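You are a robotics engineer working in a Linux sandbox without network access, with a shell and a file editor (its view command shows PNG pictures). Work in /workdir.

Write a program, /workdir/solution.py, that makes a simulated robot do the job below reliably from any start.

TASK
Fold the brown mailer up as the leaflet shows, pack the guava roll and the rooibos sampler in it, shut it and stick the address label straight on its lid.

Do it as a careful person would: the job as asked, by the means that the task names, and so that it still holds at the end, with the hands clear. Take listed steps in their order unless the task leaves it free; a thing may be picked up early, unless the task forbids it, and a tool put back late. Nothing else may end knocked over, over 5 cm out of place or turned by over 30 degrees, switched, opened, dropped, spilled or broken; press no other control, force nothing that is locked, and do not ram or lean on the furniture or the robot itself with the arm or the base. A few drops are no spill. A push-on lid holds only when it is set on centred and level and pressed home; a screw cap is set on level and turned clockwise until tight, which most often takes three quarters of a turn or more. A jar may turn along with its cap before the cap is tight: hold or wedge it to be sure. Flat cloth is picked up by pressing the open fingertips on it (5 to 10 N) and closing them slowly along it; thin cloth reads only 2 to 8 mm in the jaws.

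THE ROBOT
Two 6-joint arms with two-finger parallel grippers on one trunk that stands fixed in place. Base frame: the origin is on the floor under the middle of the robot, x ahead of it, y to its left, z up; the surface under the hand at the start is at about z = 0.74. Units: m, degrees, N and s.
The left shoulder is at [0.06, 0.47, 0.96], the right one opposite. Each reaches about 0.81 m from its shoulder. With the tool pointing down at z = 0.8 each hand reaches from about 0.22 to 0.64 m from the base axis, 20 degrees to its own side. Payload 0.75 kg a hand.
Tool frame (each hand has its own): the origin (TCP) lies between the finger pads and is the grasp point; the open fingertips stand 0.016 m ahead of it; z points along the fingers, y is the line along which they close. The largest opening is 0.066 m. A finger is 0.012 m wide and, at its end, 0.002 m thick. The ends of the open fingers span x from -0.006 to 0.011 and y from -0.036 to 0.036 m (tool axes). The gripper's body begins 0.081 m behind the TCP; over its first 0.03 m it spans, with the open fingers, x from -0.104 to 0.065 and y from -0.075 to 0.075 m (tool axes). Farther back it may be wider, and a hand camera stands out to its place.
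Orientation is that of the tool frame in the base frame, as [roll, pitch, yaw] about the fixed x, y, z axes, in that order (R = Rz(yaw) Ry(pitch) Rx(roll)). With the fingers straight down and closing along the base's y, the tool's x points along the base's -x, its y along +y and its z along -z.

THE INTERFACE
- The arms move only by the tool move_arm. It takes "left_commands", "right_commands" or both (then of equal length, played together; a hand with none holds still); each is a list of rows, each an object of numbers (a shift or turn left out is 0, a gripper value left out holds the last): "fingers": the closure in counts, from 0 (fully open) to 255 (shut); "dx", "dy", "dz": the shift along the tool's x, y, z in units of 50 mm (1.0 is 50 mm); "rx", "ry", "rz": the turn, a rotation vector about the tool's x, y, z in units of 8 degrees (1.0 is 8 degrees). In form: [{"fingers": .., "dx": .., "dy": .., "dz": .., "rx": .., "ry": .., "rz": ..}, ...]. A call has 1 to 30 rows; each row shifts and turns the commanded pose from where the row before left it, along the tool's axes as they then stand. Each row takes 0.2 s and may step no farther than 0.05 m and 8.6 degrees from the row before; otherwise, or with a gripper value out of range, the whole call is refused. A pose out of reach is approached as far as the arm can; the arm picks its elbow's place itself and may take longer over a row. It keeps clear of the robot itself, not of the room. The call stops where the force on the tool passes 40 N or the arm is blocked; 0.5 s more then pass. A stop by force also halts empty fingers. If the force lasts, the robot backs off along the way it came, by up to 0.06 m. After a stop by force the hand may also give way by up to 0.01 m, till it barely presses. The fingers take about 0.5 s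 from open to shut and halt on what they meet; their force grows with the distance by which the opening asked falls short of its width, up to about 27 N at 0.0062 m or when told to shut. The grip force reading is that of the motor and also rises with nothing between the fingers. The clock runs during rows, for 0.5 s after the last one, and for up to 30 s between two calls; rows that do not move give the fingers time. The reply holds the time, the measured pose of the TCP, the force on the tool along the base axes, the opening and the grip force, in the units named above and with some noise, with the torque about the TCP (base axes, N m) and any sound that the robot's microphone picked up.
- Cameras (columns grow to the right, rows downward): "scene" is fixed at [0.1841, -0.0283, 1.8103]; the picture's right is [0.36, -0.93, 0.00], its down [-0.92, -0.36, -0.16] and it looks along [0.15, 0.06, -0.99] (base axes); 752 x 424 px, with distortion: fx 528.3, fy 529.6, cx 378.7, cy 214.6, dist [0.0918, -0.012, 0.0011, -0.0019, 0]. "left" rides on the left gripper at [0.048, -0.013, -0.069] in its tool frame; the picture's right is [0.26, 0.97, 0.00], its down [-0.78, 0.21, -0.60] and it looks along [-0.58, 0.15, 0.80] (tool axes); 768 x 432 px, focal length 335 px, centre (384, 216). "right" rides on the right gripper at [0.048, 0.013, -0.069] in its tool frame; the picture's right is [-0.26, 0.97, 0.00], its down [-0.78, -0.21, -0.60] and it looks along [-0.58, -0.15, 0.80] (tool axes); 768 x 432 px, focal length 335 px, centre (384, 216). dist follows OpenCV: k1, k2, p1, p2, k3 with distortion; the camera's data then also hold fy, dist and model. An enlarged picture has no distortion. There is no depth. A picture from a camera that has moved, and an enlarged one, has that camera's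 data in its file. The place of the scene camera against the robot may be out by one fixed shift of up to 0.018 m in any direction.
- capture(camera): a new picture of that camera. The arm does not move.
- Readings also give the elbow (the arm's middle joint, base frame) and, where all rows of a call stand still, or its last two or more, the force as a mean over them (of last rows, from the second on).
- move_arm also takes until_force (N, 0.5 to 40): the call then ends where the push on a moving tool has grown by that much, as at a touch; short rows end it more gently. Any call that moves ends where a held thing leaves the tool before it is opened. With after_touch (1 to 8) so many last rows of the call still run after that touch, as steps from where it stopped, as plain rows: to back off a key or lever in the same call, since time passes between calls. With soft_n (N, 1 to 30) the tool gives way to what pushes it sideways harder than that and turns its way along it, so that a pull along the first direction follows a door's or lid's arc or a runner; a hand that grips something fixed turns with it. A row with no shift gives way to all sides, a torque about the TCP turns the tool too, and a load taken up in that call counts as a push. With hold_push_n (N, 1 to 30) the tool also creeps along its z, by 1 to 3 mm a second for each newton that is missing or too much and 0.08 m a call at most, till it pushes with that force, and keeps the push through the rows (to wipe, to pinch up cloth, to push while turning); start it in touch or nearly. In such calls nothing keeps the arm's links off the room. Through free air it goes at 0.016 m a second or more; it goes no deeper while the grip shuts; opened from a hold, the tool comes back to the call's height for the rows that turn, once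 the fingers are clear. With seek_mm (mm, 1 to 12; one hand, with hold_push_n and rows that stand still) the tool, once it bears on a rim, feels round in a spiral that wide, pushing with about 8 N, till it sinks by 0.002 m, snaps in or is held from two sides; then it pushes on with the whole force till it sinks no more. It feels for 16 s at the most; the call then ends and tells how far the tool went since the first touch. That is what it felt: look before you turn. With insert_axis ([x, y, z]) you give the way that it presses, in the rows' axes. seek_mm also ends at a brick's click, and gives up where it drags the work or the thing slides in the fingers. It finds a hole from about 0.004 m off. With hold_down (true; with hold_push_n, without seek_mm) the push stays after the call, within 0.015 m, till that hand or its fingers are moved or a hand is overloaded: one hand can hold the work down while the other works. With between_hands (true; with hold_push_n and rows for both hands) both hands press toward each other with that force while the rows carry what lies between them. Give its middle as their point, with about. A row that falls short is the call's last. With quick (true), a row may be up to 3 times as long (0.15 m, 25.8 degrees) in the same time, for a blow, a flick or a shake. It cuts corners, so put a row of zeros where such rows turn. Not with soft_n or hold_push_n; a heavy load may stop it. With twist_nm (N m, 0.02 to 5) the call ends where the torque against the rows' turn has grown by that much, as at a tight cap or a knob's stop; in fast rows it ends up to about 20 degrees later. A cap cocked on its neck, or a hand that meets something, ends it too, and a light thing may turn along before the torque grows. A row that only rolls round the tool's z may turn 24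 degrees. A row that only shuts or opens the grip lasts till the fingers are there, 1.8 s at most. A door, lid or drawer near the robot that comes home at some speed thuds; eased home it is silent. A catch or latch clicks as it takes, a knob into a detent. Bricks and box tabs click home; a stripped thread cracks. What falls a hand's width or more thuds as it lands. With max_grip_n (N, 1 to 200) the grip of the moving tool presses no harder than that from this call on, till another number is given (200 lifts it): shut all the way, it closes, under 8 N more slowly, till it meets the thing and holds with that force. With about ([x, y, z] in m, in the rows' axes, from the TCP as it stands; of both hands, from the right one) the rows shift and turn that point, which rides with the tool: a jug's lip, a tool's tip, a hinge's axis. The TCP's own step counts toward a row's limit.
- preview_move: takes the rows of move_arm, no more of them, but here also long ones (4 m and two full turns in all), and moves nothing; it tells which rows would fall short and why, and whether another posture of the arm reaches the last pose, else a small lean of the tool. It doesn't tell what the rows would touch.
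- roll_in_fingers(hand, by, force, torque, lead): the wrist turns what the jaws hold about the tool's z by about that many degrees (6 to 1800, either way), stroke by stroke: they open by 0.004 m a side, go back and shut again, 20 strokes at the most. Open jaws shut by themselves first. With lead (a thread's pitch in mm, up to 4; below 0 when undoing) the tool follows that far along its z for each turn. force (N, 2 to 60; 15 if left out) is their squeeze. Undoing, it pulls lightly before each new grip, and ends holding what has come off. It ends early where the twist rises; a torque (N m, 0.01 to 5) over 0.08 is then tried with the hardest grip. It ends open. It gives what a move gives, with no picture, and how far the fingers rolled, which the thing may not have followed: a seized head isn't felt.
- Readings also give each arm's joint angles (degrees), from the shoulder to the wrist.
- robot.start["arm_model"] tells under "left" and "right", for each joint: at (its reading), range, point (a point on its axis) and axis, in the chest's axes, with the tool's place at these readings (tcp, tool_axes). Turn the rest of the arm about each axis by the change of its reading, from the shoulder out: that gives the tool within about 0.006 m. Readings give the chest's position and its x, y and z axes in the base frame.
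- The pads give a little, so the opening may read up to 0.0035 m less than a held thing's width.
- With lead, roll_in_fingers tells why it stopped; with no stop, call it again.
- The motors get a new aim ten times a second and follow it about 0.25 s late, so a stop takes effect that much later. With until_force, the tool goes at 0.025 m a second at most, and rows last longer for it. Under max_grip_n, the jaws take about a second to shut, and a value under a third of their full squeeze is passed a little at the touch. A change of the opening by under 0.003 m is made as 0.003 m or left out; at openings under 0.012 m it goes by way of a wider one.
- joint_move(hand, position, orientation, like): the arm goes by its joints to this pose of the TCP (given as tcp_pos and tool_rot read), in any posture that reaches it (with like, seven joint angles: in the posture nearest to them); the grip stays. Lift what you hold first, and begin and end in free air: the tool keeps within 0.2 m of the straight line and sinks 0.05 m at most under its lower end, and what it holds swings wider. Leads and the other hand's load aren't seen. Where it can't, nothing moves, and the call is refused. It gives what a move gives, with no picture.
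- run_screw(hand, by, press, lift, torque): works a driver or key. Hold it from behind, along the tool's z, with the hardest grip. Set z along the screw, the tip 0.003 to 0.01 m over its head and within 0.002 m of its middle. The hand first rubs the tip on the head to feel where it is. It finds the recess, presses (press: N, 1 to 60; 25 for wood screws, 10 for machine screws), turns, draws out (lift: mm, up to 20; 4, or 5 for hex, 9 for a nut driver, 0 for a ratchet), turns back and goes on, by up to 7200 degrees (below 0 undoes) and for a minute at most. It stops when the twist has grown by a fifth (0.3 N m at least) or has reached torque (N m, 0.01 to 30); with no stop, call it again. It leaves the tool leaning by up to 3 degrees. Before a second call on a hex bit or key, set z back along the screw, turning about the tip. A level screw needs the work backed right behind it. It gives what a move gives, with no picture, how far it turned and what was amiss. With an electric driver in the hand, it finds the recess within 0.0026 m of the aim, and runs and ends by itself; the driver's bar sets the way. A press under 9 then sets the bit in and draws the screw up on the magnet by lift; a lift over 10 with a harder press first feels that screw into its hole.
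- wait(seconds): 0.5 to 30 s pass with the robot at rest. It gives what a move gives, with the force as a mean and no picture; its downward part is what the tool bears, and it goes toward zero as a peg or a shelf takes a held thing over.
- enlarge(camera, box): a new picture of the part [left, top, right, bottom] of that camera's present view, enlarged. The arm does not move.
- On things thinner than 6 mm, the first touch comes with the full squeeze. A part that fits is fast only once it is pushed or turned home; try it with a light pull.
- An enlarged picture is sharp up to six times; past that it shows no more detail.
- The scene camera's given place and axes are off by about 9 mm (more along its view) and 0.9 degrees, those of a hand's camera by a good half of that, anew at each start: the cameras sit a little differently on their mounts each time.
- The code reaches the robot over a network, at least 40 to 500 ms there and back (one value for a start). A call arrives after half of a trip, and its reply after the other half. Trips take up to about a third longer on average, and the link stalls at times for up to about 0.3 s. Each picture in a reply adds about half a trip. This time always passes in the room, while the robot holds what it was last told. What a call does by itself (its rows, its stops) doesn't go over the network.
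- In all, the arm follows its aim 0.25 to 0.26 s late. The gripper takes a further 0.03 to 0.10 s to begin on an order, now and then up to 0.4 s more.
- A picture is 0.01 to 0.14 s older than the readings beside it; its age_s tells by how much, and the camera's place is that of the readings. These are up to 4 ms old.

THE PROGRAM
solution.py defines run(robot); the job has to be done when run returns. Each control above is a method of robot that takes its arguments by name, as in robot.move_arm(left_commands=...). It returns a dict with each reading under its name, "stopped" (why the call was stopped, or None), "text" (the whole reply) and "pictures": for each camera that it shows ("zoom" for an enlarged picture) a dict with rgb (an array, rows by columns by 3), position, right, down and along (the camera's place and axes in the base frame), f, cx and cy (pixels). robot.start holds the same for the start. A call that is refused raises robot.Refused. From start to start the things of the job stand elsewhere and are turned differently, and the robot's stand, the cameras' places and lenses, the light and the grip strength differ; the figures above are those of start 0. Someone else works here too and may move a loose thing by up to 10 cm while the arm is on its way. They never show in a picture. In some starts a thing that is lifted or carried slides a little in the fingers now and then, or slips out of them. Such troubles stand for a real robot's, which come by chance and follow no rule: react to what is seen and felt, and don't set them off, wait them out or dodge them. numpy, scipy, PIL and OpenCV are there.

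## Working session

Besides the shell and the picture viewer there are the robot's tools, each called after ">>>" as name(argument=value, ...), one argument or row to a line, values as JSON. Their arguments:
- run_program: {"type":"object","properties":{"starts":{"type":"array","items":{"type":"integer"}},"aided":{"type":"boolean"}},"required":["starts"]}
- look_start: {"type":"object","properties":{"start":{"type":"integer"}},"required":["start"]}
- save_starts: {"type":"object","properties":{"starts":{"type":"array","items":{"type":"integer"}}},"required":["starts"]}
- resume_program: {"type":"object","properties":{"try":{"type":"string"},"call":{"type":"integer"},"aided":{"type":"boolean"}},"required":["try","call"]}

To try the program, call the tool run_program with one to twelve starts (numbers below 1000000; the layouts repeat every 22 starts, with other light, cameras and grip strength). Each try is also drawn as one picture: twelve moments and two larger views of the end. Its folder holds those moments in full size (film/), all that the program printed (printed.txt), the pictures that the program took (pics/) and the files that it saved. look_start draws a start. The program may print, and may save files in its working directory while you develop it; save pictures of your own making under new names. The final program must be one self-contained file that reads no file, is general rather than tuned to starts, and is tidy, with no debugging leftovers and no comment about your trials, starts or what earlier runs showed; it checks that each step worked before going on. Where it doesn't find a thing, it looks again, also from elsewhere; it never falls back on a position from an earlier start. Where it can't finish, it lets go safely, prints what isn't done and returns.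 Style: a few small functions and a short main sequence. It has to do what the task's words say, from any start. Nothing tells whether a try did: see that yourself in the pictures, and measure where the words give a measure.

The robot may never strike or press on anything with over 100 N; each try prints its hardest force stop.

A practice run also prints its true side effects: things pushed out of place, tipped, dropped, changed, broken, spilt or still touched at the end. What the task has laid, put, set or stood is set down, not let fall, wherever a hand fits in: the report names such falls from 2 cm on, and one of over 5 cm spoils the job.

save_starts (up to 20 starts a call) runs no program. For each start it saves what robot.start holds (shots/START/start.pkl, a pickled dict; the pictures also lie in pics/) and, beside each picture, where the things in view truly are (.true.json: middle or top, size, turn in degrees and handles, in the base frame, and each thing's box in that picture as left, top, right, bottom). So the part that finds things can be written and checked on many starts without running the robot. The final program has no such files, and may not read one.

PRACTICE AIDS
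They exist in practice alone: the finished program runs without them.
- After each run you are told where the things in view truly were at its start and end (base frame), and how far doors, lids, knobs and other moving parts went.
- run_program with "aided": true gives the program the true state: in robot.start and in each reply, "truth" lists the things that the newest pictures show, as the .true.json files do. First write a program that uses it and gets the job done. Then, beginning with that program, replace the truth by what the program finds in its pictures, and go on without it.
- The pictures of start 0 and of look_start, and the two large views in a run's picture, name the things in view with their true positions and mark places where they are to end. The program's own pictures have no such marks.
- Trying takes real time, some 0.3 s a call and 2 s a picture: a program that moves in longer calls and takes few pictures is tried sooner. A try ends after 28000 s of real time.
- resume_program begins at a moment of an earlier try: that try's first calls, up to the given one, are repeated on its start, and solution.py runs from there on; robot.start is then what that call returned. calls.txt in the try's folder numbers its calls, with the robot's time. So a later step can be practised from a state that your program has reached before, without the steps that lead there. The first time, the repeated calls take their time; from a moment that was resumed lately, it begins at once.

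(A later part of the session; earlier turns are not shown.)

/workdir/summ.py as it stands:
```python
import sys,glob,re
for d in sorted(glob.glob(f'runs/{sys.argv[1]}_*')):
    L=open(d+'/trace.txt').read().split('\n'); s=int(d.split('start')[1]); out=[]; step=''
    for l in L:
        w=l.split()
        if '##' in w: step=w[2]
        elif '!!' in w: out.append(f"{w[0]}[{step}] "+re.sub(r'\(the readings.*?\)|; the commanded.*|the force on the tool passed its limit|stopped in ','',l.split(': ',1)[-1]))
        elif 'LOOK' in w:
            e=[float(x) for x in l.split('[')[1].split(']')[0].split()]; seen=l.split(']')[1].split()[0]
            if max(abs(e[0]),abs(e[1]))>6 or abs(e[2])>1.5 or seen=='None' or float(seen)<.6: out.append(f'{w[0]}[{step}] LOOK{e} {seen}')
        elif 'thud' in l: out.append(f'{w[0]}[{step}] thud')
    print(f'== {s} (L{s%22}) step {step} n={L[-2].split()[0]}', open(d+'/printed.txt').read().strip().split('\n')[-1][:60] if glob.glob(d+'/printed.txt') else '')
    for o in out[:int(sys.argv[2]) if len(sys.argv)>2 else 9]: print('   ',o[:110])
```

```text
truly, parts that move: brown mailer left lid wing turns from 90 (shut) to 0 (open) degrees: 0 at the start, -5.6 to 172 on the way, 103.2 at the end; brown mailer left back ear turns from 90 (shut) to 0 (open) degrees: 0 at the start, -9.7 to 154.7 on the way, 89.5 at the end; brown mailer left wall top turns from 90 (shut) to 0 (open) degrees: 0 at the start, 0 to 92 on the way, 88.6 at the end; brown mailer left inner wall turns from 90 (shut) to 0 (open) degrees: 0 at the start, -1.6 to 104.8 on the way, 90.7 at the end; brown mailer left outer wall turns from 90 (shut) to 0 (open) degrees: -0 at the start, -1.1 to 90.6 on the way, 89.5 at the end; brown mailer lid turns from 90 (shut)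 to 0 (open) degrees: -0 at the start, -2.5 to 91.5 on the way, 81.9 at the end; brown mailer back wall turns from 90 (shut) to 0 (open) degrees: -0 at the start, -0 to 92.2 on the way, 90.9 at the end; brown mailer tuck flap turns from 90 (shut) to 0 (open) degrees: -0 at the start, -0 to 136.3 on the way, 96.6 at the end
739 Trying to fold the flap and the wings: the fingers do not have the wing folded against the lid
DONE

start 231: the program ran to its end; ended at 837 s after 671 calls; force stops 2, the hardest at 40 N; side effects: none; picture: runs/074_start231/film.png
truly, at the start (base frame, m): brown mailer middle [0.374, -0.088, 0.741], turned -135.0 degrees; guava roll middle [0.558, 0.133, 0.748], turned -28.0 degrees; brown mailer inside top [0.377, -0.091, 0.743], turned -135.0 degrees; rooibos sampler middle [0.495, 0.256, 0.749], turned -71.0 degrees; address label middle [0.325, -0.38, 0.815], turned -110.0 degrees; label feeder middle [0.365, -0.395, 0.777], turned -110.0 degrees; brown mailer right lid wing middle [0.421, -0.283, 0.741], turned to 0.0 degrees (shut 90.0, open 0.0); brown mailer tuck flap middle [0.551, -0.267, 0.741], turned to -0.0 degrees (shut 90.0, open 0.0); brown mailer lid middle [0.494, -0.209, 0.741], turned to -0.0 degrees (shut 90.0, open 0.0); mailer leaflet middle [0.734, -0.335, 0.873], turned -99.0 degrees; brown mailer right back ear middle [0.352, -0.229, 0.741], turned to 0.0 degrees (shut 90.0, open 0.0); brown mailer back wall middle [0.435, -0.149, 0.741], turned to -0.0 degrees (shut 90.0, open 0.0); brown mailer left lid wing middle [0.568, -0.137, 0.741], turned to 0.0 degrees (shut 90.0, open 0.0); brown mailer right outer wall middle [0.287, -0.175, 0.741], turned to -0.0 degrees (shut 90.0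, open 0.0); brown mailer right wall top middle [0.263, -0.198, 0.741], turned to 0.0 degrees (shut 90.0, open 0.0); brown mailer left back ear middle [0.515, -0.067, 0.741], turned to 0.0 degrees (shut 90.0, open 0.0)
truly, at the end (base frame, m): brown mailer middle [0.413, -0.053, 0.741], turned -101.0 degrees; guava roll middle [0.508, 0.145, 0.748], turned -20.0 degrees; brown mailer inside top [0.417, -0.054, 0.743], turned -101.0 degrees; rooibos sampler middle [0.495, 0.256, 0.749], turned -71.0 degrees; address label middle [0.325, -0.38, 0.815], turned -110.0 degrees; brown mailer right lid wing middle [0.451, -0.166, 0.856], turned to 0.1 degrees (shut 90.0, open 0.0); label feeder middle [0.365, -0.395, 0.777], turned -110.0 degrees; brown mailer left lid wing middle [0.485, 0.037, 0.856], turned to 17.4 degrees (shut 90.0, open 0.0); brown mailer right inner wall middle [0.376, -0.238, 0.743], turned to 1.0 degrees (shut 90.0, open 0.0); brown mailer left wall top middle [0.43, 0.035, 0.8], turned to 93.7 degrees (shut 90.0, open 0.0); brown mailer right back ear middle [0.448, -0.177, 0.77], turned to -1.3 degrees (shut 90.0, open 0.0); brown mailer right wall top middle [0.383, -0.206, 0.742], turned to 0.7 degrees (shut 90.0, open 0.0); brown mailer left front ear middle [0.399, 0.042, 0.771], turned to 89.5 degrees (shut 90.0, open 0.0); brown mailer left outer wall middle [0.431, 0.039, 0.771], turned to 89.5 degrees (shut 90.0, open 0.0); brown mailer left inner wall middle [0.43, 0.032, 0.771], turned to 85.6 degrees (shut 90.0, open 0.0); brown mailer right front ear middle [0.334, -0.155, 0.77], turned to -0.6 degrees (shut 90.0, open 0.0)
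truly, parts that move: brown mailer right lid wing turns from 90 (shut) to 0 (open) degrees: 0 at the start, 0 to 0.1 on the way, 0.1 at the end; brown mailer tuck flap turns from 90 (shut) to 0 (open) degrees: -0 at the start, -0 to 0.1 on the way, 0.1 at the end; brown mailer lid turns from 90 (shut) to 0 (open) degrees: -0 at the start, -1.7 to 11.3 on the way, 0.6 at the end; brown mailer right back ear turns from 90 (shut) to 0 (open) degrees: 0 at the start, -6.9 to 0.4 on the way, -1.3 at the end; brown mailer back wall turns from 90 (shut) to 0 (open) degrees: -0 at the start, -0 to 92.4 on the way, 88 at the end; brown mailer left lid wing turns from 90 (shut) to 0 (open) degrees: 0 at the start, -2.8 to 44.2 on the way, 17.4 at the end; brown mailer right outer wall turns from 90 (shut) to 0 (open) degrees: -0 at the start, -0 to 2.8 on the way, 0.3 at the end; brown mailer right wall top turns from 90 (shut) to 0 (open) degrees: 0 at the start, -0.1 to 1 on the way, 0.7 at the end
92 Trying to lay the mailer square: the mailer did not come along
211 Trying to raise the back wall: the fingers do not have the wing
495 Trying to fold the left side: stopped in row 1 (left hand): the force on the tool passed its limit at 40 N (the readings are from after the stop); the commanded pose is now the measured one
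558 Trying to fold the left side: its tabs have not clicked home
613 Trying to fold the left side: its tabs have not clicked home
659 Trying to fold the left side: stopped in row 1 (left hand): the force on the tool passed its limit at 40 N (the readings are from after the stop); the commanded pose is now the measured one
FAILED 6 fold the left side

start 233: the program ran to its end; ended at 1126 s after 846 calls; force stops 1, the hardest at 40 N; side effects: none; picture: runs/074_start233/film.png
truly, at the start (base frame, m): brown mailer middle [0.292, 0.007, 0.741], turned -102.0 degrees; guava roll middle [0.456, 0.234, 0.748], turned -87.0 degrees; brown mailer inside top [0.295, 0.006, 0.743], turned -102.0 degrees; rooibos sampler middle [0.33, 0.359, 0.749], turned -82.0 degrees; address label middle [0.249, -0.408, 0.815], turned -100.0 degrees; brown mailer right back ear middle [0.351, -0.123, 0.741], turned to 0.0 degrees (shut 90.0, open 0.0); brown mailer right outer wall middle [0.267, -0.114, 0.741], turned to -0.0 degrees (shut 90.0, open 0.0); brown mailer back wall middle [0.376, -0.011, 0.741], turned to -0.0 degrees (shut 90.0, open 0.0); brown mailer right wall top middle [0.26, -0.146, 0.741], turned to 0.0 degrees (shut 90.0, open 0.0); brown mailer right lid wing middle [0.438, -0.13, 0.741], turned to 0.0 degrees (shut 90.0, open 0.0); brown mailer right inner wall middle [0.253, -0.177, 0.741], turned to 0.0 degrees (shut 90.0, open 0.0); brown mailer lid middle [0.458, -0.028, 0.741], turned to -0.0 degrees (shut 90.0, open 0.0); brown mailer left wall top middle [0.323, 0.159, 0.741], turned to 0.0 degrees (shut 90.0, open 0.0); brown mailer left inner wall middle [0.33, 0.191, 0.741], turned to 0.0 degrees (shut 90.0, open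 0.0); brown mailer left outer wall middle [0.316, 0.127, 0.741], turned to -0.0 degrees (shut 90.0, open 0.0); brown mailer right front ear middle [0.185, -0.089, 0.741], turned to -0.0 degrees (shut 90.0, open 0.0)
truly, at the end (base frame, m): brown mailer middle [0.376, 0.013, 0.741], turned -81.0 degrees; guava roll middle [0.507, 0.202, 0.748], turned -85.0 degrees; brown mailer inside top [0.38, 0.013, 0.743], turned -81.0 degrees; rooibos sampler middle [0.33, 0.359, 0.749], turned -82.0 degrees; address label middle [0.249, -0.408, 0.815], turned -100.0 degrees; brown mailer left lid wing middle [0.428, 0.125, 0.856], turned to 12.3 degrees (shut 90.0, open 0.0); brown mailer left wall top middle [0.355, 0.146, 0.787], turned to 42.0 degrees (shut 90.0, open 0.0); brown mailer left inner wall middle [0.359, 0.12, 0.802], turned to 69.7 degrees (shut 90.0, open 0.0); brown mailer right inner wall middle [0.406, -0.173, 0.742], turned to 0.8 degrees (shut 90.0, open 0.0); brown mailer right front ear middle [0.335, -0.11, 0.769], turned to -0.5 degrees (shut 90.0, open 0.0); brown mailer right lid wing middle [0.465, -0.078, 0.855], turned to 1.1 degrees (shut 90.0, open 0.0); brown mailer right wall top middle [0.401, -0.141, 0.742], turned to 0.6 degrees (shut 90.0, open 0.0); brown mailer left outer wall middle [0.358, 0.126, 0.763], turned to 45.2 degrees (shut 90.0, open 0.0); brown mailer left back ear middle [0.397, 0.112, 0.773], turned to 79.7 degrees (shut 90.0, open 0.0); brown mailer right outer wall middle [0.396, -0.109, 0.742], turned to 0.1 degrees (shut 90.0, open 0.0); brown mailer left front ear middle [0.328, 0.096, 0.772], turned to 89.4 degrees (shut 90.0, open 0.0)
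truly, parts that move: brown mailer right back ear turns from 90 (shut) to 0 (open) degrees: 0 at the start, -7.1 to 1.3 on the way, -0.8 at the end; brown mailer right outer wall turns from 90 (shut) to 0 (open) degrees: -0 at the start, -0.6 to 3.5 on the way, 0.1 at the end; brown mailer back wall turns from 90 (shut) to 0 (open) degrees: -0 at the start, -0.2 to 92.4 on the way, 81.5 at the end; brown mailer right wall top turns from 90 (shut) to 0 (open) degrees: 0 at the start, -0.1 to 1.1 on the way, 0.6 at the end; brown mailer right lid wing turns from 90 (shut) to 0 (open) degrees: 0 at the start, 0 to 1.3 on the way, 1.1 at the end; brown mailer right inner wall turns from 90 (shut) to 0 (open) degrees: 0 at the start, 0 to 1.4 on the way, 0.8 at the end; brown mailer lid turns from 90 (shut) to 0 (open) degrees: -0 at the start, -1.4 to 10.4 on the way, 0.1 at the end; brown mailer left wall top turns from 90 (shut) to 0 (open) degrees: 0 at the start, 0 to 78 on the way, 42 at the end
176 Trying to raise the back wall: the fingers do not have the wing
226 Trying to raise the back wall: the fingers do not have the wing
531 Trying to fold the left side: its tabs have not clicked home
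630 Trying to fold the left side: its tabs have not clicked home
737 Trying to fold the left side: its tabs have not clicked home
838 Trying to fold the left side: its tabs have not clicked home
FAILED 6 fold the left side

start 234: the program ran to its end; ended at 430 s after 331 calls; force stops 0; side effects: none; picture: runs/074_start234/film.png
truly, at the start (base frame, m): brown mailer middle [0.355, -0.089, 0.741], turned -128.0 degrees; guava roll middle [0.528, 0.188, 0.748], turned 79.0 degrees; brown mailer inside top [0.358, -0.092, 0.743], turned -128.0 degrees; rooibos sampler middle [0.403, 0.193, 0.749], turned -127.0 degrees; address label middle [0.418, -0.438, 0.815], turned -86.0 degrees; brown mailer left front ear middle [0.359, 0.054, 0.741], turned to -0.0 degrees (shut 90.0, open 0.0); brown mailer left outer wall middle [0.431, 0.008, 0.741], turned to -0.0 degrees (shut 90.0, open 0.0); brown mailer left wall top middle [0.451, 0.034, 0.741], turned to 0.0 degrees (shut 90.0, open 0.0); brown mailer left inner wall middle [0.471, 0.059, 0.741], turned to 0.0 degrees (shut 90.0, open 0.0); brown mailer front wall middle [0.288, -0.036, 0.741], turned to 0.0 degrees (shut 90.0, open 0.0); brown mailer right back ear middle [0.351, -0.232, 0.741], turned to 0.0 degrees (shut 90.0, open 0.0); brown mailer right lid wing middle [0.426, -0.276, 0.741], turned to 0.0 degrees (shut 90.0, open 0.0); brown mailer right outer wall middle [0.279, -0.186, 0.741], turned to -0.0 degrees (shut 90.0, open 0.0); brown mailer lid middle [0.489, -0.194, 0.741], turned to -0.0 degrees (shut 90.0, open 0.0); brown mailer back wall middle [0.423, -0.142, 0.741], turned to -0.0 degrees (shut 90.0, open 0.0); label feeder middle [0.46, -0.435, 0.777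], turned -86.0 degrees
truly, at the end (base frame, m): brown mailer middle [0.356, -0.054, 0.775], turned -87.0 degrees; guava roll middle [0.525, 0.255, 0.748], turned 83.0 degrees; brown mailer inside top [0.36, -0.054, 0.774], turned -87.0 degrees; rooibos sampler middle [0.407, 0.259, 0.749], turned -132.0 degrees; address label middle [0.418, -0.438, 0.815], turned -86.0 degrees; brown mailer left inner wall middle [0.346, 0.134, 0.775], turned to -0.0 degrees (shut 90.0, open 0.0); brown mailer right inner wall middle [0.367, -0.242, 0.775], turned to 0.2 degrees (shut 90.0, open 0.0); brown mailer right front ear middle [0.302, -0.172, 0.832], turned to 0.5 degrees (shut 90.0, open 0.0); brown mailer left front ear middle [0.289, 0.057, 0.831], turned to -0.0 degrees (shut 90.0, open 0.0); brown mailer left wall top middle [0.347, 0.102, 0.775], turned to 0.2 degrees (shut 90.0, open 0.0); brown mailer right wall top middle [0.365, -0.21, 0.775], turned to -0.1 degrees (shut 90.0, open 0.0); brown mailer left outer wall middle [0.349, 0.069, 0.775], turned to 0.4 degrees (shut 90.0, open 0.0); brown mailer right outer wall middle [0.363, -0.177, 0.775], turned to 0.0 degrees (shut 90.0, open 0.0); label feeder middle [0.46, -0.435, 0.777], turned -86.0 degrees; brown mailer left back ear middle [0.424, 0.065, 0.742], turned to 0.0 degrees (shut 90.0, open 0.0); brown mailer right back ear middle [0.437, -0.164, 0.742], turned to 0.7 degrees (shut 90.0, open 0.0)
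truly, parts that move: brown mailer left front ear turns from 90 (shut) to 0 (open) degrees: -0 at the start, -0 to -0 on the way, -0 at the end; brown mailer left outer wall turns from 90 (shut) to 0 (open) degrees: -0 at the start, -0 to 3.1 on the way, 0.4 at the end; brown mailer left wall top turns from 90 (shut) to 0 (open) degrees: 0 at the start, 0 to 0.2 on the way, 0.2 at the end; brown mailer left inner wall turns from 90 (shut) to 0 (open) degrees: 0 at the start, 0 to 0 on the way, -0 at the end; brown mailer front wall turns from 90 (shut) to 0 (open) degrees: 0 at the start, 0 to 47.1 on the way, 22.6 at the end; brown mailer right back ear turns from 90 (shut) to 0 (open) degrees: 0 at the start, 0 to 0.7 on the way, 0.7 at the end; brown mailer right lid wing turns from 90 (shut) to 0 (open) degrees: 0 at the start, 0 to 0.1 on the way, 0.1 at the end; brown mailer right outer wall turns from 90 (shut) to 0 (open) degrees: -0 at the start, -0.1 to 3.8 on the way, 0 at the end
105 Trying to lay the mailer square: the mailer did not come along
269 Trying to raise the back wall: the mailer is not to be made out
299 Trying to raise the back wall: the mailer is not to be made out
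312 Trying to raise the back wall: the mailer is not to be made out
323 Trying to raise the back wall: the mailer is not to be made out
FAILED 4 raise the back wall

start 235: the program ran to its end; ended at 1069 s after 906 calls; force stops 0; side effects: none; picture: runs/074_start235/film.png
truly, at the start (base frame, m): brown mailer middle [0.358, -0.125, 0.741], turned -126.0 degrees; guava roll middle [0.376, 0.262, 0.748], turned -46.0 degrees; brown mailer inside top [0.362, -0.127, 0.743], turned -126.0 degrees; rooibos sampler middle [0.533, 0.281, 0.749], turned -148.0 degrees; address label middle [0.334, -0.467, 0.815], turned -70.0 degrees; brown mailer left front ear middle [0.358, 0.018, 0.741], turned to -0.0 degrees (shut 90.0, open 0.0); brown mailer left wall top middle [0.451, 0.001, 0.741], turned to 0.0 degrees (shut 90.0, open 0.0); brown mailer left inner wall middle [0.47, 0.027, 0.741], turned to 0.0 degrees (shut 90.0, open 0.0); brown mailer left outer wall middle [0.431, -0.026, 0.741], turned to -0.0 degrees (shut 90.0, open 0.0); brown mailer front wall middle [0.289, -0.074, 0.741], turned to 0.0 degrees (shut 90.0, open 0.0); brown mailer right outer wall middle [0.286, -0.224, 0.741], turned to -0.0 degrees (shut 90.0, open 0.0); brown mailer right front ear middle [0.222, -0.167, 0.741], turned to -0.0 degrees (shut 90.0, open 0.0); brown mailer left back ear middle [0.495, -0.082, 0.741], turned to 0.0 degrees (shut 90.0, open 0.0); brown mailer right wall top middle [0.266, -0.25, 0.741], turned to 0.0 degrees (shut 90.0, open 0.0); brown mailer right back ear middle [0.359, -0.267, 0.741], turned to 0.0 degrees (shut 90.0, open 0.0); brown mailer back wall middle [0.428, -0.176, 0.741], turned to -0.0 degrees (shut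 90.0, open 0.0)
truly, at the end (base frame, m): brown mailer middle [0.403, -0.007, 0.741], turned -90.0 degrees; address label middle [0.397, -0.005, 0.8], turned -87.0 degrees; brown mailer right wall top middle [0.403, -0.097, 0.801], turned to 83.6 degrees (shut 90.0, open 0.0); brown mailer left wall top middle [0.403, 0.083, 0.801], turned to 85.3 degrees (shut 90.0, open 0.0); brown mailer right outer wall middle [0.404, -0.1, 0.771], turned to 89.6 degrees (shut 90.0, open 0.0); brown mailer right inner wall middle [0.403, -0.093, 0.772], turned to 95.6 degrees (shut 90.0, open 0.0); brown mailer left outer wall middle [0.403, 0.087, 0.771], turned to 89.5 degrees (shut 90.0, open 0.0); brown mailer right lid wing middle [0.404, -0.084, 0.777], turned to 103.2 degrees (shut 90.0, open 0.0); brown mailer left front ear middle [0.372, 0.083, 0.77], turned to 89.5 degrees (shut 90.0, open 0.0); brown mailer left inner wall middle [0.403, 0.08, 0.772], turned to 94.0 degrees (shut 90.0, open 0.0); brown mailer left lid wing middle [0.404, 0.07, 0.777], turned to 103.2 degrees (shut 90.0, open 0.0); white plug middle [0.4, 0.403, 0.746], turned 169.0 degrees; label feeder middle [0.374, -0.452, 0.777], turned -70.0 degrees; blue plug middle [0.336, 0.444, 0.746], turned 169.0 degrees; brown mailer lid middle [0.404, -0.007, 0.798], turned to 91.5 degrees (shut 90.0, open 0.0); brown mailer front wall middle [0.347, -0.007, 0.771], turned to 89.5 degrees (shut 90.0, open 0.0)
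truly, parts that move: brown mailer left front ear turns from 90 (shut) to 0 (open) degrees: -0 at the start, -13.2 to 154 on the way, 89.5 at the end; brown mailer left wall top turns from 90 (shut) to 0 (open) degrees: 0 at the start, 0 to 93.2 on the way, 85.3 at the end; brown mailer left inner wall turns from 90 (shut) to 0 (open) degrees: 0 at the start, 0 to 110.4 on the way, 94 at the end; brown mailer left outer wall turns from 90 (shut) to 0 (open) degrees: -0 at the start, -0 to 90.5 on the way, 89.5 at the end; brown mailer front wall turns from 90 (shut) to 0 (open) degrees: 0 at the start, 0 to 142.6 on the way, 89.5 at the end; brown mailer right outer wall turns from 90 (shut) to 0 (open) degrees: -0 at the start, -0 to 90.5 on the way, 89.6 at the end; brown mailer right front ear turns from 90 (shut) to 0 (open) degrees: -0 at the start, -13.2 to 160.4 on the way, 89.5 at the end; brown mailer left back ear turns from 90 (shut) to 0 (open) degrees: 0 at the start, -8.7 to 153.1 on the way, 89.5 at the end
80 Trying to lay the mailer square: the mailer did not come along
203 Trying to raise the back wall: the fingers do not have the wing
DONE
```

```bash
cd /workdir && python summ.py 074
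```

```text
== 220 (L0) step 12 n=996 FAILED 12 fold the flap and the wings
    557[8] its tabs have not clicked home
    616[8] its tabs have not clicked home
    673[8] its tabs have not clicked home
    900[12] the fingers do not have the wing folded against the lid
    950[12] a pose is out of the right arm's reach
    965[12] row 22 (right hand): the held thing left the tool
    985[12] the fingers do not have the lid
== 223 (L3) step 12 n=912 FAILED 12 fold the flap and the wings
    166[4] the fingers do not have the wing
    218[4] the fingers do not have the wing
    785[12] the fingers do not have the wing folded against the lid
    827[12] the fingers do not have the wing folded against the lid
    876[12] a pose is out of the right arm's reach
    902[12] the fingers do not have the lid
== 224 (L4) step 12 n=837 FAILED 12 fold the flap and the wings
    686[12] the fingers do not have the wing folded against the lid
    728[12] the fingers do not have the wing folded against the lid
    770[12] the fingers do not have the wing folded against the lid
    820[12] a pose is out of the right arm's reach
== 226 (L6) step 12 n=820 FAILED 12 fold the flap and the wings
    130[4] LOOK[-1.5, 6.8, -0.2] 0.91
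    145[4] LOOK[-1.6, 7.1, -0.2] 0.8
    194[4] LOOK[-1.4, 7.2, -0.3] 0.92
    211[4] LOOK[-0.3, 7.7, -0.2] 0.73
    216[4] LOOK[-1.0, 8.7, -0.5] 0.79
    242[4] LOOK[-2.3, 6.8, 0.2] 0.96
    255[5] LOOK[-2.3, 7.1, -0.0] 0.88
    277[5] LOOK[-2.1, 6.6, -0.2] 0.97
    280[6] LOOK[-2.1, 6.7, -0.2] 0.97
== 227 (L7) step 12 n=925 FAILED 12 fold the flap and the wings
    128[4] LOOK[5.0, 7.6, -0.9] 0.91
    139[4] LOOK[4.9, 8.2, -0.7] 0.79
    186[4] LOOK[5.7, 7.3, -0.4] 0.92
    205[4] LOOK[6.1, 8.0, -0.9] 0.75
    210[4] LOOK[6.2, 8.7, -0.9] 0.79
    236[4] LOOK[4.8, 8.5, -0.4] 0.98
    251[5] LOOK[4.1, 8.5, -0.2] 0.86
    273[5] LOOK[5.2, 7.7, -0.6] 0.96
    276[6] LOOK[5.2, 7.8, -0.6] 0.96
== 228 (L8) step 14 n=859 DONE
    682[12] the fingers do not have the wing folded against the lid
== 229 (L9) step 14 n=893 DONE
    677[12] the fingers do not have the wing folded against the lid
    792[14] the label is not on the lid
== 230 (L10) step 14 n=924 DONE
    739[12] the fingers do not have the wing folded against the lid
    835[14] LOOK[-6.3, -0.0, 0.4] 0.98
== 231 (L11) step 6 n=671 FAILED 6 fold the left side
    92[2] the mailer did not come along
    211[4] the fingers do not have the wing
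    306[4] LOOK[-1.9, -4.3, -0.7] 0.59
    495[6] row 1 (left hand):  at 40 N 
    558[6] LOOK[0.3, -6.4, -0.1] 0.99
    558[6] its tabs have not clicked home
    569[6] LOOK[0.3, -6.3, -0.1] 0.99
    582[6] LOOK[-0.0, -6.2, -0.6] 0.82
    613[6] its tabs have not clicked home
== 233 (L13) step 6 n=846 FAILED 6 fold the left side
    176[4] the fingers do not have the wing
    226[4] the fingers do not have the wing
    531[6] its tabs have not clicked home
    630[6] its tabs have not clicked home
    737[6] its tabs have not clicked home
    838[6] its tabs have not clicked home
== 234 (L14) step 4 n=331 FAILED 4 raise the back wall
    105[2] the mailer did not come along
    250[4] LOOK[-1.1, 1.2, 0.2] 0.53
    269[4] LOOK[-0.6, 7.2, -1.4] None
    269[4] the mailer is not to be made out
    286[4] LOOK[0.2, 1.6, 0.2] 0.56
    299[4] LOOK[0.2, -11.4, 0.4] None
    299[4] the mailer is not to be made out
    312[4] LOOK[0.7, -7.4, 1.8] None
    312[4] the mailer is not to be made out
== 235 (L15) step 14 n=906 DONE
    80[2] the mailer did not come along
    203[4] the fingers do not have the wing
    307[4] LOOK[1.2, 0.9, -1.6] 0.79
```

```bash
cd /workdir && wc -l src/*.py && cat src/a_geometry.py src/b_arms.py src/c_mailer.py
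```

```text
  144 src/a_geometry.py
  207 src/b_arms.py
   59 src/c_mailer.py
  210 src/d_seeing.py
   57 src/e_calibration.py
  223 src/f_bench.py
  324 src/g_folding.py
  151 src/h_packing.py
   75 src/i_label.py
   54 src/z_main.py
 1504 total
"""Fold the mailer, pack it, shut it and label it.

Lengths are millimetres, angles degrees, poses 4x4 matrices. The world frame is the robot's
base frame raised to the table top. The mailer's frame has its origin under the middle of its
floor, with u to its right, v toward its lid and w up.
"""
from contextlib import suppress
from copy import copy
from itertools import product

import cv2
import numpy as np
from scipy.ndimage import map_coordinates
from scipy.optimize import least_squares
from scipy.spatial.transform import Rotation

TABLE = np.array([0.0, 0.0, 740.0])
X, Y, Z = np.eye(3)
LEFT, RIGHT = -1, 1
FRONT, BACK = -1, 1
SIDES = LEFT, RIGHT
TIP = np.array([4.2, 0.0, 15.5])  # the end of the shut fingers, in the tool's frame


class Trouble(Exception):
    """A step did not go as planned."""


class Slip(Trouble):
    """Something has left the fingers."""


# ---------------------------------------------------------------- geometry

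def vec(*parts):
    return np.array(parts, float)


def unit(v):
    return np.asarray(v, float) / np.linalg.norm(v)


def sin(degrees):
    return np.sin(np.radians(degrees))


def cos(degrees):
    return np.cos(np.radians(degrees))


def wrap(degrees, period=360):
    return (degrees + period / 2) % period - period / 2


def spin(rotation_vector):
    return cv2.Rodrigues(np.radians(np.asarray(rotation_vector, float)))[0]


def spin_of(R):
    return Rotation.from_matrix(R).as_rotvec(degrees=True)


def pose(p=(0, 0, 0), R=np.eye(3)):
    T = np.eye(4)
    T[:3, :3], T[:3, 3] = R, p
    return T


def flat_pose(x, y, yaw):
    return pose((x, y, 0), spin(Z * yaw))


def nudge(x):
    """The pose given by a shift and a rotation vector."""
    return pose(x[:3], spin(x[3:6]))


def nudge_of(T):
    return np.r_[T[:3, 3], spin_of(T[:3, :3])]


def yaw_of(T):
    return np.degrees(np.arctan2(T[1, 0], T[0, 0]))


def inverse(T):
    return pose(-T[:3, :3].T @ T[:3, 3], T[:3, :3].T)


def carry(T, points):
    return np.asarray(points, float) @ T[:3, :3].T + T[:3, 3]


def turned_about(pivot, rotation_vector):
    return pose(pivot, spin(rotation_vector)) @ pose(-pivot)


def moved(T, waypoint):
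    """A waypoint is a pose of the TCP, or such a pose and the gap between the fingers."""
    return (T @ waypoint[0], waypoint[1]) if isinstance(waypoint, tuple) else T @ waypoint


def apart(A, B):
    """How far two poses differ, a degree counting as two millimetres."""
    return np.linalg.norm(nudge_of(inverse(A) @ B) * np.repeat([1, 2], 3))


def between(A, B, share):
    turn = spin_of(A[:3, :3].T @ B[:3, :3])
    return pose(A[:3, 3] + share * (B[:3, 3] - A[:3, 3]), A[:3, :3] @ spin(share * turn))


def steps_between(A, B, stride, swing):
    far = np.linalg.norm(B[:3, 3] - A[:3, 3]) / stride
    round_ = np.linalg.norm(spin_of(A[:3, :3].T @ B[:3, :3])) / swing
    return int(max(1, np.ceil(far), np.ceil(round_)))


def tool_axes(pointing, camera_side):
    z = unit(pointing)
    y = unit(np.cross(z, camera_side))
    return np.stack([np.cross(y, z), y, z], 1)


def heading(azimuth):
    return vec(cos(azimuth), sin(azimuth), 0)


def level_jaws(azimuth, tilt):
    """Fingers leaning from straight down toward the azimuth, side by side, camera below."""
    return tool_axes(heading(azimuth) * sin(tilt) - Z * cos(tilt), -heading(azimuth) * cos(tilt) - Z * sin(tilt))


def stacked_jaws(azimuth, tilt, camera_side):
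    """Fingers leaning toward the azimuth, one ahead of the other."""
    pointing = heading(azimuth) * sin(tilt) - Z * cos(tilt)
    across = heading(azimuth + 90)
    return tool_axes(pointing, across * np.sign(across @ camera_side))


def tip_at(point, R, gap=0, finger=Z):
    """TCP pose with a fingertip at the point: of jaws open by gap, the one on the side `finger`."""
    tip = TIP + Y * gap / 2 * np.sign(R[:, 1] @ finger)
    return pose(np.asarray(point, float) - R @ tip, R)
# ---------------------------------------------------------------- arms

OPEN = 66.0
BODY_FRONT = 190  # x of the edge of the plate that the arms stand on
JOINT_RANGE = np.array([[-173, -102, 20, -173, -103, -173], [173, 68, 176, 173, 124, 173]])
STIFFNESS = vec(160, 250, 350, 68, 50, 10) * 1000 * np.pi / 180  # N mm a degree


class Arm:
    """Kinematics of one arm, and how its true pose differs from its readings."""

    def __init__(self, side):
        self.side = side
        self.name = "left" if side == LEFT else "right"
        self.shoulder = vec(60, -470 * side, 220)
        self.joint_errors = np.zeros((3, 6))
        self.base = np.eye(4)
        self.mount = self.told_mount = self.tip_rays = None
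        self.command = self.goal = None
        self.sense = np.zeros(6)
        self.gap = OPEN

    def chain(self, q):
        """A point on each joint, the joints' axes, and the TCP's pose."""
        R = spin(Z * self.side * q[0])
        axes = [Z * self.side, R[:, 1], R[:, 1]]
        R = R @ spin(Y * q[1])
        elbow = self.shoulder + R @ vec(59.55, 0, 300)
        R = R @ spin(Y * (q[2] - 90)) @ spin(X * self.side * q[3])
        wrist = elbow + R[:, 0] * 300
        axes += [R[:, 0] * self.side, R[:, 1]]
        R = R @ spin(Y * q[4]) @ spin(X * self.side * q[5])
        axes.append(R[:, 0] * self.side)
        tcp = pose(wrist + R[:, 0] * 199.7, R @ spin(Y * 90))
        return np.array([self.shoulder] * 2 + [elbow] * 2 + [wrist] * 2), np.array(axes), tcp

    def solve(self, T):
        """Joint angles, elbow up, for a pose of the TCP."""
        upper, crank = np.hypot(300, 59.55), np.arctan2(59.55, 300)
        w = T[:3, 3] - T[:3, 2] * 199.7 - self.shoulder
        span = min(np.linalg.norm(w), upper + 299.9)
        azimuth, rise = np.arctan2(w[1], w[0]), np.arcsin(w[2] / span)
        first = rise + np.arccos((upper ** 2 + span ** 2 - 300 ** 2) / (2 * upper * span))
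        second = rise - np.arccos((300 ** 2 + span ** 2 - upper ** 2) / (600 * span))
        out = heading(np.degrees(azimuth))
        forearm, across = out * np.cos(second) + Z * np.sin(second), np.cross(Z, out)
        z, y = T[:3, 2], T[:3, 1]
        bend_axis = unit(np.cross(forearm, z))
        q = np.degrees([azimuth, np.pi / 2 - first - crank, first - second + crank,
                        np.arctan2(z @ across, -z @ np.cross(forearm, across)), np.arccos(z @ forearm),
                        np.arctan2(np.cross(bend_axis, y) @ z, bend_axis @ y)])
        return q * [self.side, 1, 1, self.side, 1, self.side]

    def reading_errors(self, q):
        return np.sum(self.joint_errors * [np.ones(6), sin(2 * q), cos(2 * q)], 0)

    def readings_at(self, T):
        q = self.solve(inverse(self.base) @ T)
        return q - self.reading_errors(q - self.joint_errors[0])

    def joints_for(self, T):
        """The readings at which the TCP truly has this pose; at arm's length the hand leans back to get there."""
        tip = carry(T, TIP)
        axis = unit(np.cross(self.shoulder + 200 * Z - tip, T[:3, 2]))
        for lean in np.arange(0, 25, 0.2):
            q = self.readings_at(turned_about(tip, axis * lean) @ T)
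            if q[1] < 65 and q[2] > 37:
                break
        if np.any(q < JOINT_RANGE[0]) or np.any(q > JOINT_RANGE[1]):
            raise Trouble(f"a pose is out of the {self.name} arm's reach")
        return q

    def true_pose(self, q):
        return self.base @ self.chain(q + self.reading_errors(q))[2]

    def weight_torques(self, q):
        points, axes, tcp = self.chain(q)
        shoulder, elbow, wrist = points[::2]
        masses = [(0.79, (shoulder + elbow) / 2), (0.32, elbow + 0.35 * (wrist - elbow)),
                  (0.41, elbow + 0.83 * (wrist - elbow)), (0.115, wrist + 47 * tcp[:3, 2]),
                  (0.6, wrist + 110 * tcp[:3, 2] - 25 * tcp[:3, 0])]
        return [sum(np.cross(c - points[j], -Z * 0.00981 * m) @ axes[j] for m, c in masses[j - 1:]) for j in (1, 3)]

    def command_for(self, q, before, push):
        """The pose to command so that, despite friction and sag, the joints get to q and exert the push."""
        self.sense = np.clip(self.sense + (q - before) / 0.15, -1, 1)
        lead = np.zeros(6)
        if push is not None:
            points, axes, tcp = self.chain(q)
            lead = np.cross(axes, tcp[:3, 3] + 15 * tcp[:3, 2] - points) @ push / STIFFNESS
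            if push[2]:
                self.sense = vec(0, np.sign(lead[1]), 0, 0, 0, 0)
        shoulder, roll = self.weight_torques(q)
        lead += vec(0, 0.72 - 0.18 * shoulder, -0.23 * (self.side == RIGHT), 1.5 * roll, 0, 0)
        lead += vec(0.18, 0.47 + 0.095 * shoulder, 0.47, 0.2, 0.28, 0.2) * self.sense
        return self.chain(q + lead)[2]


def row_between(A, B):
    step = inverse(A) @ B
    values = np.r_[step[:3, 3] / 50, spin_of(step[:3, :3]) / 8]
    return dict(zip(("dx", "dy", "dz", "rx", "ry", "rz"), map(float, values)))


def counts(gap):
    return int(round(np.clip(255 * (1 - gap / OPEN), 0, 255)))


class Rig:
    """Both arms, moved along true poses of their TCPs."""

    def __init__(self, robot):
        self.robot = robot
        self.reply = robot.start
        self.clicks = 0
        self.arms = {side: Arm(side) for side in (LEFT, RIGHT)}
        for side in self.arms:
            self.rebase(side)

    def read(self, side, what):
        return np.array(self.reply[f"{self.arms[side].name}_{what}"])

    def read_pose(self, side):
        R = Rotation.from_euler("xyz", self.read(side, "tool_rot"), degrees=True).as_matrix()
        return pose(self.read(side, "tcp_pos") * 1000 - TABLE, R)

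    def joints(self, side):
        return self.read(side, "joint angles")[[0, 1, 3, 4, 5, 6]]

    def where(self, side):
        arm, q = self.arms[side], self.joints(side)
        return pose(self.read_pose(side)[:3, 3] - arm.chain(q)[2][:3, 3]) @ arm.true_pose(q)

    def opening(self, side):
        return 1000 * float(self.read(side, "opening"))

    def rebase(self, side):
        self.arms[side].command, self.arms[side].goal = self.read_pose(side), self.where(side)

    def track(self, ways, stride, swing):
        """Cuts each hand's waypoints (pose, or pose and gap) into equally many short steps."""
        tracks = {side: [(self.arms[side].goal, self.arms[side].gap)] for side in ways}
        for i in range(max(map(len, ways.values()))):
            legs = {}
            for side, way in ways.items():
                end = way[min(i, len(way) - 1)]
                legs[side] = tracks[side][-1] + (end if isinstance(end, tuple) else (end, tracks[side][-1][1]))
            n = max(steps_between(A, B, stride, swing) for A, _, B, _ in legs.values())
            for side, (A, a, B, b) in legs.items():
                tracks[side] += [(between(A, B, k / n), a + (b - a) * k / n) for k in range(1, n + 1)]
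        return tracks

    def move(self, ways, stride=30, swing=7, push=None, rest=0, **options):
        """Moves the hands named in ways through their waypoints; push is a force to exert, or one for each hand."""
        tracks = self.track(ways, stride, swing)
        pushes = push if isinstance(push, dict) else dict.fromkeys(ways, push)
        joints = {side: [self.arms[side].joints_for(T) for T, _ in tracks[side]] for side in ways}
        if any(np.abs(np.diff(q, axis=0)).max() > 60 for q in joints.values()):
            raise Trouble("a wrist would have to swing round on the way")
        rows = {side: [] for side in ways}
        for i in range(1, len(next(iter(tracks.values())))):
            aims = {side: self.arms[side].command_for(joints[side][i], joints[side][i - 1], pushes[side]) for side in ways}
            n = max(steps_between(self.arms[side].command, aims[side], 49, 8.5) for side in ways)
            for side in ways:
                arm = self.arms[side]
                poses = [between(arm.command, aims[side], k / n) for k in range(n + 1)]
                rows[side] += [row_between(A, B) for A, B in zip(poses, poses[1:])]
                rows[side][-n]["fingers"] = counts(tracks[side][i][1])
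                arm.command, (arm.goal, arm.gap) = aims[side], tracks[side][i]
        self.play({side: rows[side] + [{}] * rest for side in ways}, **options)

    def swing(self, ends):
        """Takes hands to these poses through free air, with each joint turning evenly."""
        ways = {}
        for side, end in ends.items():
            arm = self.arms[side]
            T, gap = end if isinstance(end, tuple) else (end, arm.gap)
            ways[side] = arm.joints_for(arm.goal), arm.joints_for(T), gap
        n = int(max(np.max(np.abs(b - a) / [4, 4, 4, 6, 6, 7]) for a, b, _ in ways.values())) + 1
        self.move({side: [(self.arms[side].true_pose(q), gap) for q in np.linspace(a, b, n + 1)[1:]]
                   for side, (a, b, gap) in ways.items()}, stride=60, swing=12)
        for side in ends:
            self.settle(side, 4.5)

    def settle(self, side, tolerance=0):
        """Notes, in free air, how far the hand has come to rest off its goal, so that later moves make up for it."""
        arm = self.arms[side]
        aim = arm.true_pose(arm.joints_for(arm.goal))
        if apart(aim, self.where(side)) > tolerance:
            arm.command = between(aim, self.where(side), 0.7) @ inverse(aim) @ arm.command

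    def play(self, rows, **options):
        for k in range(0, len(next(iter(rows.values()))), 30):
            batch = {self.arms[side].name + "_commands": rows[side][k:k + 30] for side in rows}
            self.reply = self.robot.move_arm(**batch, **options)
            self.clicks += "click" in self.reply["text"]
            if self.reply["stopped"]:
                for side in rows:
                    self.rebase(side)
                raise (Slip if "left the tool" in self.reply["stopped"] else Trouble)(self.reply["stopped"])

    def jaws(self, side, gap, **options):
        self.arms[side].gap = gap
        self.play({side: [{"fingers": counts(gap)}]}, **options)

    def wait(self, seconds):
        self.reply = self.robot.wait(seconds=seconds)
# ---------------------------------------------------------------- the mailer

def mirrored(half):
    return half + [(-u, v) for u, v in half[::-1]]


def mailer_panels():
    """name: (parent, a point on its crease, the way it points when flat, outline when flat)."""
    panels = {
        "floor": (None, (0, 0), (1, 0), mirrored([(93.3, -56.6), (93.3, 56.6)])),
        ("wall", FRONT): ("floor", (0, -56.6), (0, -1),
                          mirrored([(3, -105.9), (8, -108.6), (11, -115.9), (90, -115.9), (90, -56.6)])),
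        ("wall", BACK): ("floor", (0, 56.6), (0, 1), mirrored([(90, 56.6), (90, 115.6)])),
        "lid": (("wall", BACK), (0, 115.6), (0, 1), mirrored([(82.3, 115.6), (82.3, 225.1)])),
        "flap": ("lid", (0, 225.1), (0, 1),
                 mirrored([(77.5, 225.1), (77.5, 256.5), (75.8, 264.8), (71.1, 271.9), (64, 276.6), (55.5, 278.3)])),
    }
    ear = [(90, 60.3), (139, 60.3), (143, 64), (143, 98), (118.5, 112), (90, 113.5)]
    wing = [(82.3, 116.8), (94, 120), (103, 126), (113, 135.5), (122.5, 148.5), (132.3, 165), (132.3, 201.5),
            (82.3, 219)]
    inner = [(159.2, -54), (216.8, -51.3), (216.8, -40), (219.6, -38.5), (219.6, -21), (216.8, -19.5)]
    for s in (LEFT, RIGHT):
        def add(name, parent, outline, end=1):
            points = [(s * u, end * v) for u, v in outline][::s * end]
            panels[name] = (parent, (s * outline[0][0], 0), (s, 0), points)
        for end in (FRONT, BACK):
            add(("ear", s, end), ("wall", end), ear, end)
        add(("wing", s), "lid", wing)
        add(("outer", s), "floor", [(93.3, -58.2), (152.4, -58.2), (152.4, 58.2), (93.3, 58.2)])
        add(("top", s), ("outer", s), [(152.4, -54.2), (159.2, -54.2), (159.2, 54.2), (152.4, 54.2)])
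        add(("inner", s), ("top", s), inner + [(u, -v) for u, v in inner[::-1]])
    return panels


PANELS = mailer_panels()
CARD = 2.2


def panel_poses(angles):
    """For each panel, the pose that takes it from the flat blank to where these crease angles put it."""
    poses = {None: np.eye(4)}
    for name, (parent, crease, way, _) in PANELS.items():
        poses[name] = poses[parent] @ turned_about(vec(*crease, CARD / 2), vec(way[1], -way[0], 0) * angles.get(name, 0))
    return poses


def mailer_solids(angles):
    poses = panel_poses(angles)
    return [(poses[name], np.array(outline), CARD) for name, (_, _, _, outline) in PANELS.items()]


def block(length, width, foot, top):
    outline = vec(length, width) / 2 * [(1, -1), (1, 1), (-1, 1), (-1, -1)]
    return [(pose(Z * foot), outline, top - foot)]


def placed(T, solids):
    """A solid is a prism: its pose, its anticlockwise outline and its thickness."""
    return [(T @ S, outline, thickness) for S, outline, thickness in solids]
```

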